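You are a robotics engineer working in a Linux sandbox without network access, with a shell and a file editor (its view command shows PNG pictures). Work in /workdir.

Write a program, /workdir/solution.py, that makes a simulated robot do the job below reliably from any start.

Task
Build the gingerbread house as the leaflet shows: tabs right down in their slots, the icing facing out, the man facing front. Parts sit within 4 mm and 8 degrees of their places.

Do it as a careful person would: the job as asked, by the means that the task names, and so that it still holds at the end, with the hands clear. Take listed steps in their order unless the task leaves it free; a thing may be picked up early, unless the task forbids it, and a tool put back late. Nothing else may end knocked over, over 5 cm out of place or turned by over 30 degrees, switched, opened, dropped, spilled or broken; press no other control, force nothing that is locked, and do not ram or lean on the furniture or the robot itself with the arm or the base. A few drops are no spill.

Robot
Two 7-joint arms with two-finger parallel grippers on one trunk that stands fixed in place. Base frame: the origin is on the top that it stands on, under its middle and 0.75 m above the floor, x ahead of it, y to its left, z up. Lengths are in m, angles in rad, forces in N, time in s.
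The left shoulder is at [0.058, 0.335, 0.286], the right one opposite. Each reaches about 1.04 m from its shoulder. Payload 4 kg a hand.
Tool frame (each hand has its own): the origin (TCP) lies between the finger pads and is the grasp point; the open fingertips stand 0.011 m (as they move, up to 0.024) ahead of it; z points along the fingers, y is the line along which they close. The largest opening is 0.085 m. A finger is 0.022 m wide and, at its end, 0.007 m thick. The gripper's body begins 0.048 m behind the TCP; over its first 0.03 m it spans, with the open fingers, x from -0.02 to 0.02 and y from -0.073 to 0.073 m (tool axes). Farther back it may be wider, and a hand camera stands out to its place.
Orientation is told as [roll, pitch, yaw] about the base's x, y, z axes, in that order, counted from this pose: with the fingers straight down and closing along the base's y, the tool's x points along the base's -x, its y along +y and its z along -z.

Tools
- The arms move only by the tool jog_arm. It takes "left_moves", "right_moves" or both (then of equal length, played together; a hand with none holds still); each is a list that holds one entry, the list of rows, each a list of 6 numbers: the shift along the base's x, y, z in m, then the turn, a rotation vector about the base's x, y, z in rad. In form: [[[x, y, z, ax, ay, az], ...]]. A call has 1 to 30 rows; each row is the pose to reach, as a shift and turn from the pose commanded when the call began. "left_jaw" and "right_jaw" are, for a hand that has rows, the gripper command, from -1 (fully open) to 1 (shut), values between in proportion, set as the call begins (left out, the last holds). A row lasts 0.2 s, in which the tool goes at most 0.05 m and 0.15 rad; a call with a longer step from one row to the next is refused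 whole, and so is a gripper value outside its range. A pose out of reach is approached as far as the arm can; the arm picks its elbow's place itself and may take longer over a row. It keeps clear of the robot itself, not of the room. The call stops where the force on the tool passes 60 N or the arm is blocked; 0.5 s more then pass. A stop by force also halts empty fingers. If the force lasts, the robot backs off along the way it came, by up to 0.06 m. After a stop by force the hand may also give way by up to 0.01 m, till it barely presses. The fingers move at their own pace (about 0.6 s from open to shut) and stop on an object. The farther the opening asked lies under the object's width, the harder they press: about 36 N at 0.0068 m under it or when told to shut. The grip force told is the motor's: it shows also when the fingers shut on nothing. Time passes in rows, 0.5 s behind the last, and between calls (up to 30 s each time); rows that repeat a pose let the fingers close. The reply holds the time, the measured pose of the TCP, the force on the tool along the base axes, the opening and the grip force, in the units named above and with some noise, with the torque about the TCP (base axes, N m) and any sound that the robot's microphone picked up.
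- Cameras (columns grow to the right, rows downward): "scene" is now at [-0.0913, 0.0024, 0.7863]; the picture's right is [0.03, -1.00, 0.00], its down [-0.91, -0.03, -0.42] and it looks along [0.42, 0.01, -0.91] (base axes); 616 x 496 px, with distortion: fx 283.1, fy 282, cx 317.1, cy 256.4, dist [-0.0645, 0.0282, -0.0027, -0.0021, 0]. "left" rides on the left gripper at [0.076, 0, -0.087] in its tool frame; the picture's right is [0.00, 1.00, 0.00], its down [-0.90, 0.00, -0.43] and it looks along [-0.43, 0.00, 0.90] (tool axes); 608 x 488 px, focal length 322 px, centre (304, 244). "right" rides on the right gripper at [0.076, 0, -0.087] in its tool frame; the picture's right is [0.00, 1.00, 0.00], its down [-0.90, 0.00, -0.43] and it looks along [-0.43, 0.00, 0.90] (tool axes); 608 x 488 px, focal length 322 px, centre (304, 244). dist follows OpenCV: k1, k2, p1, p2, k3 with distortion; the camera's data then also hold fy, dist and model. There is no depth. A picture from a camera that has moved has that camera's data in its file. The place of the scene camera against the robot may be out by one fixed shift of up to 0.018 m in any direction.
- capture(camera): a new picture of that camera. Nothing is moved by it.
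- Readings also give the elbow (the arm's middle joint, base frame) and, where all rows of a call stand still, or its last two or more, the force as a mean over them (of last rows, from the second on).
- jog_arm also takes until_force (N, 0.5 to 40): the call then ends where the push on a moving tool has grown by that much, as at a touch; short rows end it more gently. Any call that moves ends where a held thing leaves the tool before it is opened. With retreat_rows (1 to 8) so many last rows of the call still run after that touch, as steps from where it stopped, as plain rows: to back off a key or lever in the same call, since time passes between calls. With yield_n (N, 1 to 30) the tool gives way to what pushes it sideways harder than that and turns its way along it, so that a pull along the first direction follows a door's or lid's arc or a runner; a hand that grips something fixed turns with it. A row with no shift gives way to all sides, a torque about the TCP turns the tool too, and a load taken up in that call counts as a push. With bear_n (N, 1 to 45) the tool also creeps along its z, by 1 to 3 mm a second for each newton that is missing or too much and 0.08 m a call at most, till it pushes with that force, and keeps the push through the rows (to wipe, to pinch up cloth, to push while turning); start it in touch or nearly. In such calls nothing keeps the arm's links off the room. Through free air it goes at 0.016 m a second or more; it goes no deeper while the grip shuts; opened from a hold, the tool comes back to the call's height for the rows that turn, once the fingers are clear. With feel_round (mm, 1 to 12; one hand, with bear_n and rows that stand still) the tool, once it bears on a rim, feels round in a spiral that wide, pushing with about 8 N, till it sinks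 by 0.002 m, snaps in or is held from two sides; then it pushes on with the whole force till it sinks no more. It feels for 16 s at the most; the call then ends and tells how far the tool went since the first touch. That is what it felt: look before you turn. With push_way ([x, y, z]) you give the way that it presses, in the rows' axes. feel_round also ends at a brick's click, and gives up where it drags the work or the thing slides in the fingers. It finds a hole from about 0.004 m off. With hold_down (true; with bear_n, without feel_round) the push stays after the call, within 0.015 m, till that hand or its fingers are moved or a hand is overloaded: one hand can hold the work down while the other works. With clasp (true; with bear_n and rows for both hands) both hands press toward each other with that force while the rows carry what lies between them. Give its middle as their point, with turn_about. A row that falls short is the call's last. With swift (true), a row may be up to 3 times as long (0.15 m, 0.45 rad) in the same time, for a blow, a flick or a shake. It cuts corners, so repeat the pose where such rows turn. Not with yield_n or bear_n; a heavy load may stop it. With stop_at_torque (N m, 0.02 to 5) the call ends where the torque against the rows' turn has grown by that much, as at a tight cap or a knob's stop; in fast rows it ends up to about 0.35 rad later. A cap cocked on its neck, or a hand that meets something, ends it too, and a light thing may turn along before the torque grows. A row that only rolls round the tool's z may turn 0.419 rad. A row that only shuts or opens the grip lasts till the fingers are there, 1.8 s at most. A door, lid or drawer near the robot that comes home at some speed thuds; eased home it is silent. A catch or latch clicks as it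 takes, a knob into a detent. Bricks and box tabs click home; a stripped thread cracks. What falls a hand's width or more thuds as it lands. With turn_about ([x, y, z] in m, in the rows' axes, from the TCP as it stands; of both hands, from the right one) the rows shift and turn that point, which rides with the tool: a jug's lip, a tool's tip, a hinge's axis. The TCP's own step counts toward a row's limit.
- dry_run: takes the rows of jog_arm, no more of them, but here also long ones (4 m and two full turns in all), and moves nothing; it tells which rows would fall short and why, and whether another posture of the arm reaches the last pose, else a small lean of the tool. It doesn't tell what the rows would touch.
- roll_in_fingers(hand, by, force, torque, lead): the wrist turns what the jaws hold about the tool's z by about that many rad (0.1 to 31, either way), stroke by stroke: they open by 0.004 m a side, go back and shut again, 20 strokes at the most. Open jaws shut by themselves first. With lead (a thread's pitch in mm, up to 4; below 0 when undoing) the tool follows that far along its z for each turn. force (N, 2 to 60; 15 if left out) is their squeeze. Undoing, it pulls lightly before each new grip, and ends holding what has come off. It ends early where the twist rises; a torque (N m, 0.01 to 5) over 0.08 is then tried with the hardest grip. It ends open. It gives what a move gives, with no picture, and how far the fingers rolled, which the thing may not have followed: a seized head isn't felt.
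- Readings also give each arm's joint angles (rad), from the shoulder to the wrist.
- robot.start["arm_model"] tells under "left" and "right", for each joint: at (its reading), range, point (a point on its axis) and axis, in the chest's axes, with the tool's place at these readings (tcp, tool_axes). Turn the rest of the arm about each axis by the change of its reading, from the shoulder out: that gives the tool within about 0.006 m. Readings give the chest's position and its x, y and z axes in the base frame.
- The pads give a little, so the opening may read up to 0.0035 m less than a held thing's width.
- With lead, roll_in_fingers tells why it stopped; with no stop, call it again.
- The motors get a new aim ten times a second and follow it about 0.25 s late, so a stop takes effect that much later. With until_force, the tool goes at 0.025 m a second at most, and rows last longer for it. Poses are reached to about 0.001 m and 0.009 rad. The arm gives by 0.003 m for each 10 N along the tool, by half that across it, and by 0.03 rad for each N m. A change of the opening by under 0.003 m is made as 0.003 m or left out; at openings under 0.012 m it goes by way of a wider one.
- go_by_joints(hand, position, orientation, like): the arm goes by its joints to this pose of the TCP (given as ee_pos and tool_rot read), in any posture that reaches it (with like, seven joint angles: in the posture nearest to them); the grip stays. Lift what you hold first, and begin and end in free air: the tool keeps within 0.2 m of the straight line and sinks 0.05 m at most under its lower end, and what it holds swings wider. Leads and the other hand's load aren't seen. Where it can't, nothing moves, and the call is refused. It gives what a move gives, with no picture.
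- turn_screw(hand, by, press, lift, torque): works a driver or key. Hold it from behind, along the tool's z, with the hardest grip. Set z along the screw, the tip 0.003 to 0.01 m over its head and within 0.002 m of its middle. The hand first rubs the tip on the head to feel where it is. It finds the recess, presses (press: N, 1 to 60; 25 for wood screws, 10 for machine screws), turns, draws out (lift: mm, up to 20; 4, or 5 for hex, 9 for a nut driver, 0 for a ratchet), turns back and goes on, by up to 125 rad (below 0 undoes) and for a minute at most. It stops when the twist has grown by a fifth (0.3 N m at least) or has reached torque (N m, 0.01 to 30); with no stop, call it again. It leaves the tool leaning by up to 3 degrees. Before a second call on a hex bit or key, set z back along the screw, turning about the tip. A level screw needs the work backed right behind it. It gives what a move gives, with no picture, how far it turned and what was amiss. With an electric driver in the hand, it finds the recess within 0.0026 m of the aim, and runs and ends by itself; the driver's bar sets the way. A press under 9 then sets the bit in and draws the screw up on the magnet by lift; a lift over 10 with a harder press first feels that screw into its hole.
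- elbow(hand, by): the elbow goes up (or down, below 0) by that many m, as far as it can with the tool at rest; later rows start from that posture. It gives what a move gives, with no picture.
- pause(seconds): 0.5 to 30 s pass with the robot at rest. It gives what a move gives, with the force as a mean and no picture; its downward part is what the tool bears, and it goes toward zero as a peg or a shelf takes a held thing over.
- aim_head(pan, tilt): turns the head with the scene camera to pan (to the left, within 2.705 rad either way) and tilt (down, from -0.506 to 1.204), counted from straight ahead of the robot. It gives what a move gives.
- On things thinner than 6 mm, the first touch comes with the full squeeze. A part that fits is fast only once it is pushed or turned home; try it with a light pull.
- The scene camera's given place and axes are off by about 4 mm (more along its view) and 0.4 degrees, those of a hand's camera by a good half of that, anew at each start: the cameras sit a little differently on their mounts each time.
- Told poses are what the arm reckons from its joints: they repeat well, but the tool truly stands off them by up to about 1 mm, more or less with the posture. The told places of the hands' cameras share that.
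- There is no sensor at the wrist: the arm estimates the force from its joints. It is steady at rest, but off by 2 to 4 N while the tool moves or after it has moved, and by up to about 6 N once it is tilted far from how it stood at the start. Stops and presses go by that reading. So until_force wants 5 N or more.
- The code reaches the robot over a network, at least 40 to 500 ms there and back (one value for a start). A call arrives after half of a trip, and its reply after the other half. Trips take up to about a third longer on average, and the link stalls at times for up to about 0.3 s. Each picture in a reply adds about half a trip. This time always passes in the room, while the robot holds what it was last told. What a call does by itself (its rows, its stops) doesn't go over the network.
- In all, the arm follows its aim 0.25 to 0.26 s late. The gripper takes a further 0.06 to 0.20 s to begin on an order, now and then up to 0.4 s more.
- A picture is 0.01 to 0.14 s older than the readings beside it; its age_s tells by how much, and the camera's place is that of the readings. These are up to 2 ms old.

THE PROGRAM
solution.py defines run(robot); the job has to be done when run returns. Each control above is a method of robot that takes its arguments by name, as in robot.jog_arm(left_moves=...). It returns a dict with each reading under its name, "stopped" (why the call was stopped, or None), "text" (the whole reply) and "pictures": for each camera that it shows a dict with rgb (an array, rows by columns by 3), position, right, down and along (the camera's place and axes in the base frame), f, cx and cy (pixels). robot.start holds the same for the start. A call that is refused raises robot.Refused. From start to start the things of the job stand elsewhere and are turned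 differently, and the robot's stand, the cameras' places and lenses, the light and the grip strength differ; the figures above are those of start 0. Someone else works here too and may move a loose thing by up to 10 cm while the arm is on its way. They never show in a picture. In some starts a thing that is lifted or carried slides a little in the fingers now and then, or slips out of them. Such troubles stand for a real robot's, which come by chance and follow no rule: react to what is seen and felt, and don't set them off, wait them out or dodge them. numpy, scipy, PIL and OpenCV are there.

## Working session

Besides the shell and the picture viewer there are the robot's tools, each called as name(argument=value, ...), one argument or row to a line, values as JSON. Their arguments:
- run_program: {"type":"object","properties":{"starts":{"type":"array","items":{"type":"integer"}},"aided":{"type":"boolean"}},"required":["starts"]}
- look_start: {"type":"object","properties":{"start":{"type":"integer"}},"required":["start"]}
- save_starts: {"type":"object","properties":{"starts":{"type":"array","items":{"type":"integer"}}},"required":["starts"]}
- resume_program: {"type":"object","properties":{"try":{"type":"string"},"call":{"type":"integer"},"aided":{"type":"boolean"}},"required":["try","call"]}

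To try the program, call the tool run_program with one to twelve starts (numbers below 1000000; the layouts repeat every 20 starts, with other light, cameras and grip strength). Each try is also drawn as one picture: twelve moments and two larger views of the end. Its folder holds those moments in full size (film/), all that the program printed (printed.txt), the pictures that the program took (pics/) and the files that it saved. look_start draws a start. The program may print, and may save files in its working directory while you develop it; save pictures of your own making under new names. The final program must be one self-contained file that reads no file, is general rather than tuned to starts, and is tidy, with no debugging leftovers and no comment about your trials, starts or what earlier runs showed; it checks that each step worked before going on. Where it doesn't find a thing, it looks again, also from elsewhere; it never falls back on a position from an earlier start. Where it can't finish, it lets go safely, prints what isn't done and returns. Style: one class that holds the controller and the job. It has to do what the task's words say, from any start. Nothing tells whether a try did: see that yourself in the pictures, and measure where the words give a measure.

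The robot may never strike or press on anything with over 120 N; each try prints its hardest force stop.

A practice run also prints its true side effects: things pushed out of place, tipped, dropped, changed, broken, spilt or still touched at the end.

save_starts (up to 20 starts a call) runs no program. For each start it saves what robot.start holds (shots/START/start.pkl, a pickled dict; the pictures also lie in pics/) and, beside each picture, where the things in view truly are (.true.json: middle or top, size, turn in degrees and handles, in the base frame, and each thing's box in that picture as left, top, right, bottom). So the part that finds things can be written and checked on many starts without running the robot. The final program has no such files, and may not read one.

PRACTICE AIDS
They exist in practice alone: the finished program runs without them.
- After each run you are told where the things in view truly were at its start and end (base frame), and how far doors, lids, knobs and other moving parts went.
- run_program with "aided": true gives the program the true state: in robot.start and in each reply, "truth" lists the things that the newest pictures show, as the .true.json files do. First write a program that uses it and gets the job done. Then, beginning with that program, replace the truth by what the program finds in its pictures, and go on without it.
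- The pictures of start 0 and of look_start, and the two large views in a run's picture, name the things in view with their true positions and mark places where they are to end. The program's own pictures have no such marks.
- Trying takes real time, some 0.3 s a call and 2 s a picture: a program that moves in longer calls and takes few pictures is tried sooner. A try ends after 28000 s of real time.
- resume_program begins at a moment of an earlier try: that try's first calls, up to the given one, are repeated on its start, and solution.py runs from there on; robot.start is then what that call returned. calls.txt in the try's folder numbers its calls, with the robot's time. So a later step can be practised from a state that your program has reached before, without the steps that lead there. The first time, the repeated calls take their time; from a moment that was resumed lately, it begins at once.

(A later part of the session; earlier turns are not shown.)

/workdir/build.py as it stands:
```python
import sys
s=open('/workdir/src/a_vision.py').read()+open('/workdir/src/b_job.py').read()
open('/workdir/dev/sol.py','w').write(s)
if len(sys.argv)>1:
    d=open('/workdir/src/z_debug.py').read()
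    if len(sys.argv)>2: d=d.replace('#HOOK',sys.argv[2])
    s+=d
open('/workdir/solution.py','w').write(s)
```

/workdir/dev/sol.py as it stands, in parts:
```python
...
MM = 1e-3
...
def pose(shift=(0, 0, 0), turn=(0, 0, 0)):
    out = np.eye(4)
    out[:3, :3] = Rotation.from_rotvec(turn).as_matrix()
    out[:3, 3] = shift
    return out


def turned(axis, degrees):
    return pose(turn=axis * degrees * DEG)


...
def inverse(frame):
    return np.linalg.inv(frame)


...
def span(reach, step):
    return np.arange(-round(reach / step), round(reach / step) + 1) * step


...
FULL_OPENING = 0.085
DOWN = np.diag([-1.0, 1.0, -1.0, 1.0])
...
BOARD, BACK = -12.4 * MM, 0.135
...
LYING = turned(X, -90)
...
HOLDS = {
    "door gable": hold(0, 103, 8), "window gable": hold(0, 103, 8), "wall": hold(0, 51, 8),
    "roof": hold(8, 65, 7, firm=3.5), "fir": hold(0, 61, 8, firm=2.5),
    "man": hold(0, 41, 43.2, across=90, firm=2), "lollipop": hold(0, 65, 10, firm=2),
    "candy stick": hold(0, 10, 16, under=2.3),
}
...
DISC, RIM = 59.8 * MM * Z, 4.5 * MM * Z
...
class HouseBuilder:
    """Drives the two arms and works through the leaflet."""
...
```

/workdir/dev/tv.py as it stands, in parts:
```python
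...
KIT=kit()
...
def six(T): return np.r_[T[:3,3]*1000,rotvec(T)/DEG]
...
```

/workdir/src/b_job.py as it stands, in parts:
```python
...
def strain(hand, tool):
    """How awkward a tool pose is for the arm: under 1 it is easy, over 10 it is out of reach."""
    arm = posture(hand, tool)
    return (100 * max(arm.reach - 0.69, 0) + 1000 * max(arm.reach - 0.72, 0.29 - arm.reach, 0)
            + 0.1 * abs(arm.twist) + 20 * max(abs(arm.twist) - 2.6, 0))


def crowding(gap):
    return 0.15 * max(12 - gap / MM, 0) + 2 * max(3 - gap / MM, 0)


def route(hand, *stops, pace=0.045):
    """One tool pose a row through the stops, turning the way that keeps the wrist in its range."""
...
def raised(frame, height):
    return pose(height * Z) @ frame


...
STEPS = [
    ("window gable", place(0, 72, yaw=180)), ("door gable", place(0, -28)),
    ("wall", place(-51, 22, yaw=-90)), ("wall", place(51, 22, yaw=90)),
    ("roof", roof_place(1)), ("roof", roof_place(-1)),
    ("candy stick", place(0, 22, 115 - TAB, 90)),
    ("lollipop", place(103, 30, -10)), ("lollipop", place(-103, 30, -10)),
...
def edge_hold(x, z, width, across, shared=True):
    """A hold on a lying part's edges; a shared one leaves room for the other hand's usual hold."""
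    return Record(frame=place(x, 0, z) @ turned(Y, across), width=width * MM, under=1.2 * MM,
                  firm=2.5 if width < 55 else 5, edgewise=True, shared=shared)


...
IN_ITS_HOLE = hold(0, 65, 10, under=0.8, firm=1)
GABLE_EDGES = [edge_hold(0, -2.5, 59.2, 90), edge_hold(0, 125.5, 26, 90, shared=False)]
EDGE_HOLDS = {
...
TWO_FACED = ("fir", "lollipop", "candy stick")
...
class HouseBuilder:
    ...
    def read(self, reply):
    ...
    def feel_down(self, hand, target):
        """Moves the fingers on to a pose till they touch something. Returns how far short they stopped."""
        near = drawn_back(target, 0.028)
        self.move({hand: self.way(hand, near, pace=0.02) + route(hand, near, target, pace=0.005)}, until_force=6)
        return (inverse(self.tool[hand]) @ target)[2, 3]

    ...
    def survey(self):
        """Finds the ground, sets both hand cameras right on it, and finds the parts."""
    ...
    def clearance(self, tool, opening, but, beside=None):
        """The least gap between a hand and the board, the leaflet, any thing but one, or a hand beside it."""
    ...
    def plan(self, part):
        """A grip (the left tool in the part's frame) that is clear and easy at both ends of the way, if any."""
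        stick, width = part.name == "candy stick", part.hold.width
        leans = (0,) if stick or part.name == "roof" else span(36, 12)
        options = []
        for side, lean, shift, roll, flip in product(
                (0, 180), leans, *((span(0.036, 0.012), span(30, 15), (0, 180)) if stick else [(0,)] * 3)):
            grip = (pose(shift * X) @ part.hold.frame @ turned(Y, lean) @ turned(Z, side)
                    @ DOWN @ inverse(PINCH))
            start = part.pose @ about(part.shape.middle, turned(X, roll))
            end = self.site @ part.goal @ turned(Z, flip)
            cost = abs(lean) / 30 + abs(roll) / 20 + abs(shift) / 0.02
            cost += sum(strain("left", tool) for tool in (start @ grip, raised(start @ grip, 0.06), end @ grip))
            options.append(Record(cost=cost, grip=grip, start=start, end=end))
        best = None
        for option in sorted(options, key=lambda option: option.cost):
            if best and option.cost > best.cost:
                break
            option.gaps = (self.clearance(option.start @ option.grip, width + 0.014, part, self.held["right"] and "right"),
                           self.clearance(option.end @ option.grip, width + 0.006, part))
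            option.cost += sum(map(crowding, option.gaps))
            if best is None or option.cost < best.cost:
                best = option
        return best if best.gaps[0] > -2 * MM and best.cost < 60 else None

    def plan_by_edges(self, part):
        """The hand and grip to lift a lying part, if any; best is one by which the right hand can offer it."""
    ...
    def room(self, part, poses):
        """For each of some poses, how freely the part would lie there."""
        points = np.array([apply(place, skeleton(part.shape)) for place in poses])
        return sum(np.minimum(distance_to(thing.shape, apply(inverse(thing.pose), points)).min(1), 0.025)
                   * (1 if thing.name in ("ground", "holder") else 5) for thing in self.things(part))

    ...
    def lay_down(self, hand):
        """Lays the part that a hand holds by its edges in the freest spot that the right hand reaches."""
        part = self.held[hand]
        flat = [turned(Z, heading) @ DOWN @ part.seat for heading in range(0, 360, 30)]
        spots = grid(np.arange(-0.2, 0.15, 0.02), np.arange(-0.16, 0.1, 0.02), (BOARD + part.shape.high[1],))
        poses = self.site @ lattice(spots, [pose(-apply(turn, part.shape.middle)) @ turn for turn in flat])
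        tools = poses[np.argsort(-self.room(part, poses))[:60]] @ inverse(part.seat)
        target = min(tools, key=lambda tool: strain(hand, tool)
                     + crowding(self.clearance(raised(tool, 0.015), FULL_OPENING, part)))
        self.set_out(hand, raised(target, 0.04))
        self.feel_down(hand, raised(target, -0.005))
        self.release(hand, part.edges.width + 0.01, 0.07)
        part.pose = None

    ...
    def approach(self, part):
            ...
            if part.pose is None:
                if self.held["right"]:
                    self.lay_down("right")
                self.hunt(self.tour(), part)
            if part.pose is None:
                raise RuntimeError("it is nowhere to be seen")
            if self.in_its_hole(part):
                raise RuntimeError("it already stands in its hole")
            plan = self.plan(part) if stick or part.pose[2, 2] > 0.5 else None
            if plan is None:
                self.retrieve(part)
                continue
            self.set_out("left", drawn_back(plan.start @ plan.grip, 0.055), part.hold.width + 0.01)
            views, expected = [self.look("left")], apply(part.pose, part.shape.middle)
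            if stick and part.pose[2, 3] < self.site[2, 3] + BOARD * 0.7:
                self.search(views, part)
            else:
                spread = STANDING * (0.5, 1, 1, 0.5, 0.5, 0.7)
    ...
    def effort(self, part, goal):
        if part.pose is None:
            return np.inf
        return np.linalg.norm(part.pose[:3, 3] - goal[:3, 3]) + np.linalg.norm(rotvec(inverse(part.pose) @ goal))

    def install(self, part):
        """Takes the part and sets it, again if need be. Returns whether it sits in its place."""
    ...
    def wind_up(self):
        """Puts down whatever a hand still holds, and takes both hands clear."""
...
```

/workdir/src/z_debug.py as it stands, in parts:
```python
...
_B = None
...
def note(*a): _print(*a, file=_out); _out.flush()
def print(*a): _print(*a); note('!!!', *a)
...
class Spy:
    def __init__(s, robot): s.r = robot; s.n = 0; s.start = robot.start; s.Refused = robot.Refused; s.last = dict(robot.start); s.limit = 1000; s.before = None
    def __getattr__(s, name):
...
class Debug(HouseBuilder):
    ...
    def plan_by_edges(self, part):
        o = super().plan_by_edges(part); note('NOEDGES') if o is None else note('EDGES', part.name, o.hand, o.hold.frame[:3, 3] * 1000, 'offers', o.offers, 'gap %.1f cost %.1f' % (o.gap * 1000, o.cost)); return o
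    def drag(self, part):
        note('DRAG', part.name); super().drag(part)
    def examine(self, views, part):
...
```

View /workdir/dev/o.png

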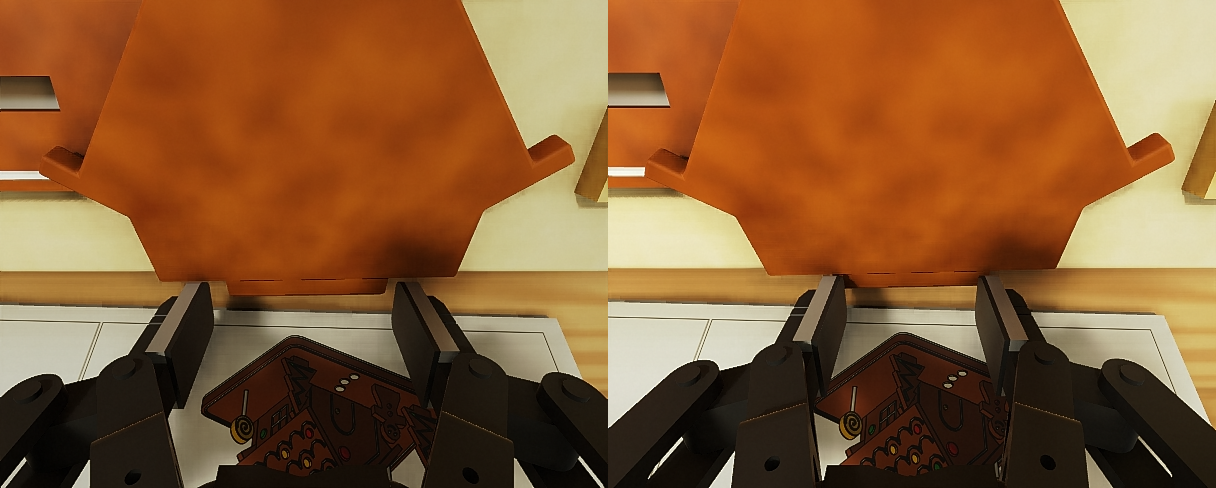

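```bash
cd /workdir && python3 - <<'E'
import re
for l in open('runs/024_start179/detail.txt'):
    m=re.match(r'(\d+) \S+ jog (\d+) (\w+) \[(.*?)\] F \[(.*?)\] w (\S+) (\S+)',l)
    if m:
        F=[float(x) for x in m[5].split(',')]
        if max(map(abs,F))>5.5 or float(m[7])>7 or 'stopped' in l: print(re.sub(r' +',' ',l)[:150].rstrip())
    elif l.startswith(('!!!','DRAG','EDGES','=====')): print(l[:60].rstrip())
E
```

```text
===== window gable call 21
===== door gable call 37
===== wall call 53
===== wall call 81
===== roof call 101
===== roof call 121
===== candy stick call 141
146 296.0 jog 2 l [ -93. -180.9 15.6] F [0.7, 1.0, 0.8] w 0.016 11.2
147 297.4 jog 3 l [ -92.7 -181.4 35.7] F [-0.5, -0.7, -0.3] w 0.016 11.1
148 300.6 jog 12 l [ -0.6 22.2 167.7] F [0.4, 0.3, 0.3] w 0.016 10.7 jL [ 1.1 0.4 0.6 1.8 -0.3 1. -1.2] jR [ 0.3 0.9 0.1 0.9 -0.7 1.8 -1. ]
151 306.0 jog 15 l [ 0.8 22.5 158.1] F [0.1, -0.9, 0.2] w 0.016 11.0 jL [ 0.8 0.4 0.2 1.8 -0.1 1. 0.2] jR [ 0.3 0.9 0.2 1. -0.7 1.8 -1. ]
154 309.6 jog 8 lU [ -0.7 22.1 135.5] F [0.2, -0.4, 0.2] w 0.016 10.8
===== lollipop call 160
!!! FORCED DROP lollipop 6 11
!!! lollipop: it has slipped out of the fingers
EDGES lollipop right [ 0.   0.  59.8] offers True gap 0.5 co
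195 403.1 jog 7 rU [158.5 40.9 9.9] F [-0.3, -0.5, 0.9] w 0.0364 0.1 stopped in row 7 (right hand): the force on the tool changed by as much as was as
197 405.6 jog 2 r [158.5 40.8 12. ] F [-0.7, -0.6, -0.4] w 0.0268 7.1
===== lollipop call 262
!!! FORCED DROP lollipop 7 17
!!! lollipop: it has slipped out of the fingers
DRAG lollipop
301 609.8 jog 8 lU [142.8 -58.8 37.6] F [-0.7, -0.9, 0.1] w 0.0032 0.0 stopped in row 8 (left hand): the force on the tool changed by as much as was a
302 612.5 jog 9 l [165.3 -84. 37. ] F [-3.5, -2.5, 6.1] w 0.0036 0.6
DRAG lollipop
321 663.2 jog 8 lU [160.5 -74.4 37.7] F [-0.4, -0.8, 2.8] w 0.0032 0.1 stopped in row 7 (left hand): the force on the tool changed by as much as was a
DRAG lollipop
341 717.9 jog 8 lU [172.5 -76.5 37.6] F [-0.2, -0.5, 1.3] w 0.004 0.1 stopped in row 8 (left hand): the force on the tool changed by as much as was as
DRAG lollipop
361 772.4 jog 8 lU [182.8 -77.7 37.6] F [-0.4, -0.2, 1.7] w 0.004 0.1 stopped in row 8 (left hand): the force on the tool changed by as much as was as
DRAG lollipop
381 828.4 jog 8 lU [195.3 -79.1 37.6] F [0.3, 0.8, 1.1] w 0.0052 0.0 stopped in row 8 (left hand): the force on the tool changed by as much as was ask
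DRAG lollipop
401 884.3 jog 8 lU [212.4 -81.2 37.7] F [-0.2, -0.2, 1.4] w 0.0044 0.1 stopped in row 7 (left hand): the force on the tool changed by as much as was a
!!! lollipop: it does not stay where it was seen
DRAG lollipop
421 939.4 jog 8 lU [224.1 -82.9 37.9] F [0.5, 0.2, 0.5] w 0.0032 0.0 stopped in row 8 (left hand): the force on the tool changed by as much as was ask
DRAG lollipop
441 994.8 jog 8 lU [241.7 -84.4 37.7] F [-1.2, -0.6, 1.0] w 0.004 0.1 stopped in row 8 (left hand): the force on the tool changed by as much as was as
DRAG lollipop
461 1050.5 jog 8 lU [246.5 -84.6 37.9] F [-1.4, 0.2, 1.6] w 0.004 0.1 stopped in row 7 (left hand): the force on the tool changed by as much as was as
DRAG lollipop
481 1106.5 jog 8 lU [255.2 -85.2 37.7] F [-0.4, -0.3, 1.7] w 0.0032 1.5 stopped in row 8 (left hand): the force on the tool changed by as much as was
DRAG lollipop
501 1159.8 jog 8 lU [268.8 -86.9 38.2] F [0.3, 0.0, 0.7] w 0.0032 0.1 stopped in row 8 (left hand): the force on the tool changed by as much as was as
EDGES lollipop left [ 0.   0.  59.8] offers False gap 3.4 co
525 1217.5 jog 7 lU [283.3 -77.9 10.7] F [0.0, -1.1, 0.0] w 0.0364 0.1 stopped in row 7 (left hand): the force on the tool changed by as much as was a
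530 1228.9 jog 7 lU [ -40.8 -160. 19. ] F [-0.3, 0.5, -1.0] w 0.0268 3.3 stopped in row 7 (left hand): the force on the tool changed by as much as was
!!! lollipop: it does not stay where it was seen
EDGES lollipop right [ 0.   0.  59.8] offers True gap 12.7 c
556 1289.8 jog 2 r [ -39.8 -159.7 13.2] F [0.2, -0.1, -0.7] w 0.0256 0.1 stopped in row 2 (right hand): the held thing left the tool; the commanded po
623 1382.3 jog 4 lU [-103.2 29. 64.7] F [0.2, -1.0, 5.7] w 0.0096 4.5
647 1406.1 jog 4 lU [-105.1 29.3 60.1] F [-1.6, -0.3, -0.1] w 0.0096 3.9 stopped in row 4 (left hand): the force on the tool changed by as much as was
!!! lollipop: it does not go into its hole
660 1420.0 jog 4 lU [-102.1 29.4 59.4] F [0.7, -1.0, 5.7] w 0.0096 4.8
===== man call 803
===== fir call 822
===== fir call 842
!!! The house is built.
```

```bash
cd /workdir && python3 - <<'E'
p='src/b_job.py'; s=open(p).read()
def rep(a,b):
    global s
    assert s.count(a)==1,(s.count(a),a); s=s.replace(a,b)
rep('edge_hold(0, -2.5, 59.2, 90)','edge_hold(0, -4.5, 59.2, 90)')
rep('route(hand, near, target, pace=0.005)}, until_force=6)','route(hand, near, target, pace=0.0025)}, until_force=6)')
rep('''        options = []
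        for side, lean, shift, roll, flip in product(
                (0, 180), leans, *((span(0.036, 0.012), span(30, 15), (0, 180)) if stick else [(0,)] * 3)):
''','''        shifts, rolls = (span(0.036, 0.012), span(30, 15)) if stick else ((0,), (0,))
        flips = (0, 180) if stick or part.name in TWO_FACED and part.pose[2, 2] < 0.8 else (0,)
        options = []
        for side, lean, shift, roll, flip in product((0, 180), leans, shifts, rolls, flips):
''')
rep('''            options.append(Record(cost=cost, grip=grip, start=start, end=end))
''','''            if (start @ grip)[2, 2] < -0.6:
                options.append(Record(cost=cost, grip=grip, start=start, end=end))
''')
rep('''        return best if best.gaps[0] > -2 * MM and best.cost < 60 else None''','''        return best if best and best.gaps[0] > -2 * MM and best.cost < 60 else None''')
rep('''            plan = self.plan(part) if stick or part.pose[2, 2] > 0.5 else None
''','''            plan = self.plan(part)
''')
rep('''        """Lays the part that a hand holds by its edges in the freest spot that the right hand reaches."""
        part = self.held[hand]
''','''        """Lays the part that a hand holds by its edges in a free spot where it can be lifted well."""
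        part = self.held[hand]

        def cost(place):
            tool, part.pose = place @ inverse(part.seat), place
            plan = self.plan_by_edges(part)
            gap = self.clearance(raised(tool, 0.015), FULL_OPENING, part)
            return strain(hand, tool) + crowding(gap) + (plan.cost if plan else 40)

''')
rep('''        tools = poses[np.argsort(-self.room(part, poses))[:60]] @ inverse(part.seat)
        target = min(tools, key=lambda tool: strain(hand, tool)
                     + crowding(self.clearance(raised(tool, 0.015), FULL_OPENING, part)))
''','''        target = min(poses[np.argsort(-self.room(part, poses))[:60]], key=cost) @ inverse(part.seat)
''')
open(p,'w').write(s)
p='src/z_debug.py'; s=open(p).read()
rep("o = super().plan_by_edges(part); note('NOEDGES')","o = super().plan_by_edges(part)\n        if part in self.held.values(): return o\n        note('NOEDGES')")
rep("if part in self.held.values()","if any(part is p for p in self.held.values())")
rep("s.limit = 1000","s.limit = 1300")
open(p,'w').write(s)
E
cat > dev/hook8.py <<'E'
def exp():
    B = _B; B.survey(); B.drop_rate = {'*': 1}
    def pick(k):
        name, goal = STEPS[k]
        part = min([p for p in B.parts if p.name == name and p.goal is None], key=lambda p: B.effort(p, B.site @ goal)); part.goal = goal
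        return part
    for k in (int(B.luck.integers(0, 2)), int(B.luck.integers(2, 4)), int(B.luck.integers(7, 9)), int(B.luck.integers(9, 12))):
        part = pick(k); n0 = B.robot.n
        if B.install(part): print('ok', part.name, B.robot.n - n0)
        else: print('FAILED', part.name); B.wind_up()
_B.build = exp
E
python3 build.py debug "$(sed '2,$s/^/    /' dev/hook8.py)"; cat dev/t26.py | head -40
```

```text
import sys; sys.path.insert(0,'/workdir/dev')
from tv import *
import sol
from sol import *
site=pose((.4066,.053,.0244))@turned(Z,45)
B=HouseBuilder.__new__(HouseBuilder); B.site=site; B.kit=KIT; B.ground=Record(name='ground',shape=KIT['ground'],pose=site@pose(-.006*Z)@LYING); B.holders=[]
for name in ('lollipop','roof','wall','door gable','man','fir'):
  for k,hold in enumerate(EDGE_HOLDS[name]):
    if not hold.shared: continue
    for face,side in product((0,180),(0,180)):
        part=Record(name=name,shape=KIT[name],hold=HOLDS[name],goal=[g for n,g in STEPS if n==name][0]); B.parts=[part]
        grip=drawn_back(turned(Z,face)@hold.frame@turned(X,-90)@turned(Z,side),fingertip(hold.width)-part.shape.high[1])
        tool=B.offering(inverse(grip)); part.pose=tool@inverse(grip); B.tool={'right':tool}; B.opening={'right':hold.width}; B.held={'right':part}
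        if strain('right',tool)>2: continue
        p=B.plan(part); mid=apply(part.pose,part.shape.middle)
        eyes=[aimed(mid+site[:3,:3]@e,mid) for e in ((0.19, 0.07, 0.11), (0.03, 0.18, 0.13),(.12,.17,.13))]
        print(name,k,face,side,'sR %.1f'%strain('right',tool),None if p is None else ('gap %.1f cost %.1f lean %d'%(p.gaps[0]*1e3,p.cost,posture('left',p.start@p.grip).lean.__abs__().max()/DEG)),*['%.2f/%.1f/%d'%(posture('left',e).reach,posture('left',e).twist,B.clearance(e,.085,None,'right')*1e3) for e in eyes])
```

```bash
cd /workdir && cat > dev/t28.py <<'E'
import sys; sys.path.insert(0,'/workdir/dev')
from tv import *
from sol import *
site=pose((.4066,.053,.0244))@turned(Z,45)
B=HouseBuilder.__new__(HouseBuilder); B.site=site; B.kit=KIT; B.ground=Record(name='ground',shape=KIT['ground'],pose=site@pose(-.006*Z)@LYING); B.holders=[]
B.held={'right':None}
house=[Record(name=n,shape=KIT[n],pose=site@g) for n,g in STEPS[:7]]
for goal in (7,8):
 for x,y in ((.16,-.07),(-.22,.014),(.25,0),(0,-.16)):
  out=[]
  for h in range(0,360,45):
    part=Record(name='lollipop',shape=KIT['lollipop'],hold=HOLDS['lollipop'],goal=STEPS[goal][1]); B.parts=house+[part]
    part.pose=site@pose((x,y,BOARD+.014))@turned(Z,h)@turned(Y,79)@pose(-DISC)
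    p=B.plan(part)
    out.append('-' if p is None else '%.0f/%.0f/%.0f'%(p.gaps[0]*1e3,p.gaps[1]*1e3,p.cost))
  print(goal,x,y,*out)
part.pose=site@pose((.195,-.14,BOARD))
for goal in (7,8):
    part.goal=STEPS[goal][1]; p=B.plan(part); print(six(p.grip@DOWN),p.gaps,p.cost)
E
python3 dev/t28.py
```

```text
7 0.16 -0.07 7/24/2 7/24/2 7/24/2 - - 4/24/3 - -
7 -0.22 0.014 7/24/2 7/24/37 7/24/44 7/24/2 7/24/2 7/24/2 7/24/2 7/24/2
7 0.25 0 7/24/2 7/24/2 7/24/2 7/24/2 7/24/2 7/24/2 7/24/47 -
7 0 -0.16 7/24/2 -2/24/13 - -2/24/13 7/24/2 - - -
8 0.16 -0.07 7/24/2 7/24/2 7/24/2 - - 4/24/3 - -
8 -0.22 0.014 7/24/2 7/24/37 7/24/44 7/24/2 7/24/2 7/24/2 7/24/2 7/24/2
8 0.25 0 7/24/2 7/24/2 7/24/2 7/24/2 7/24/2 7/24/2 7/24/47 -
8 0 -0.16 7/24/2 -2/24/13 - -2/24/13 7/24/2 - - -
[  0.    0.   82.5   0.    0.  180. ] (np.float64(0.0549984872341156), np.float64(0.025102650062549327)) 0.35823849225661525
[  0.    0.   82.5   0.    0.  180. ] (np.float64(0.0549984872341156), np.float64(0.02250000089406967)) 0.40623471127865274
```

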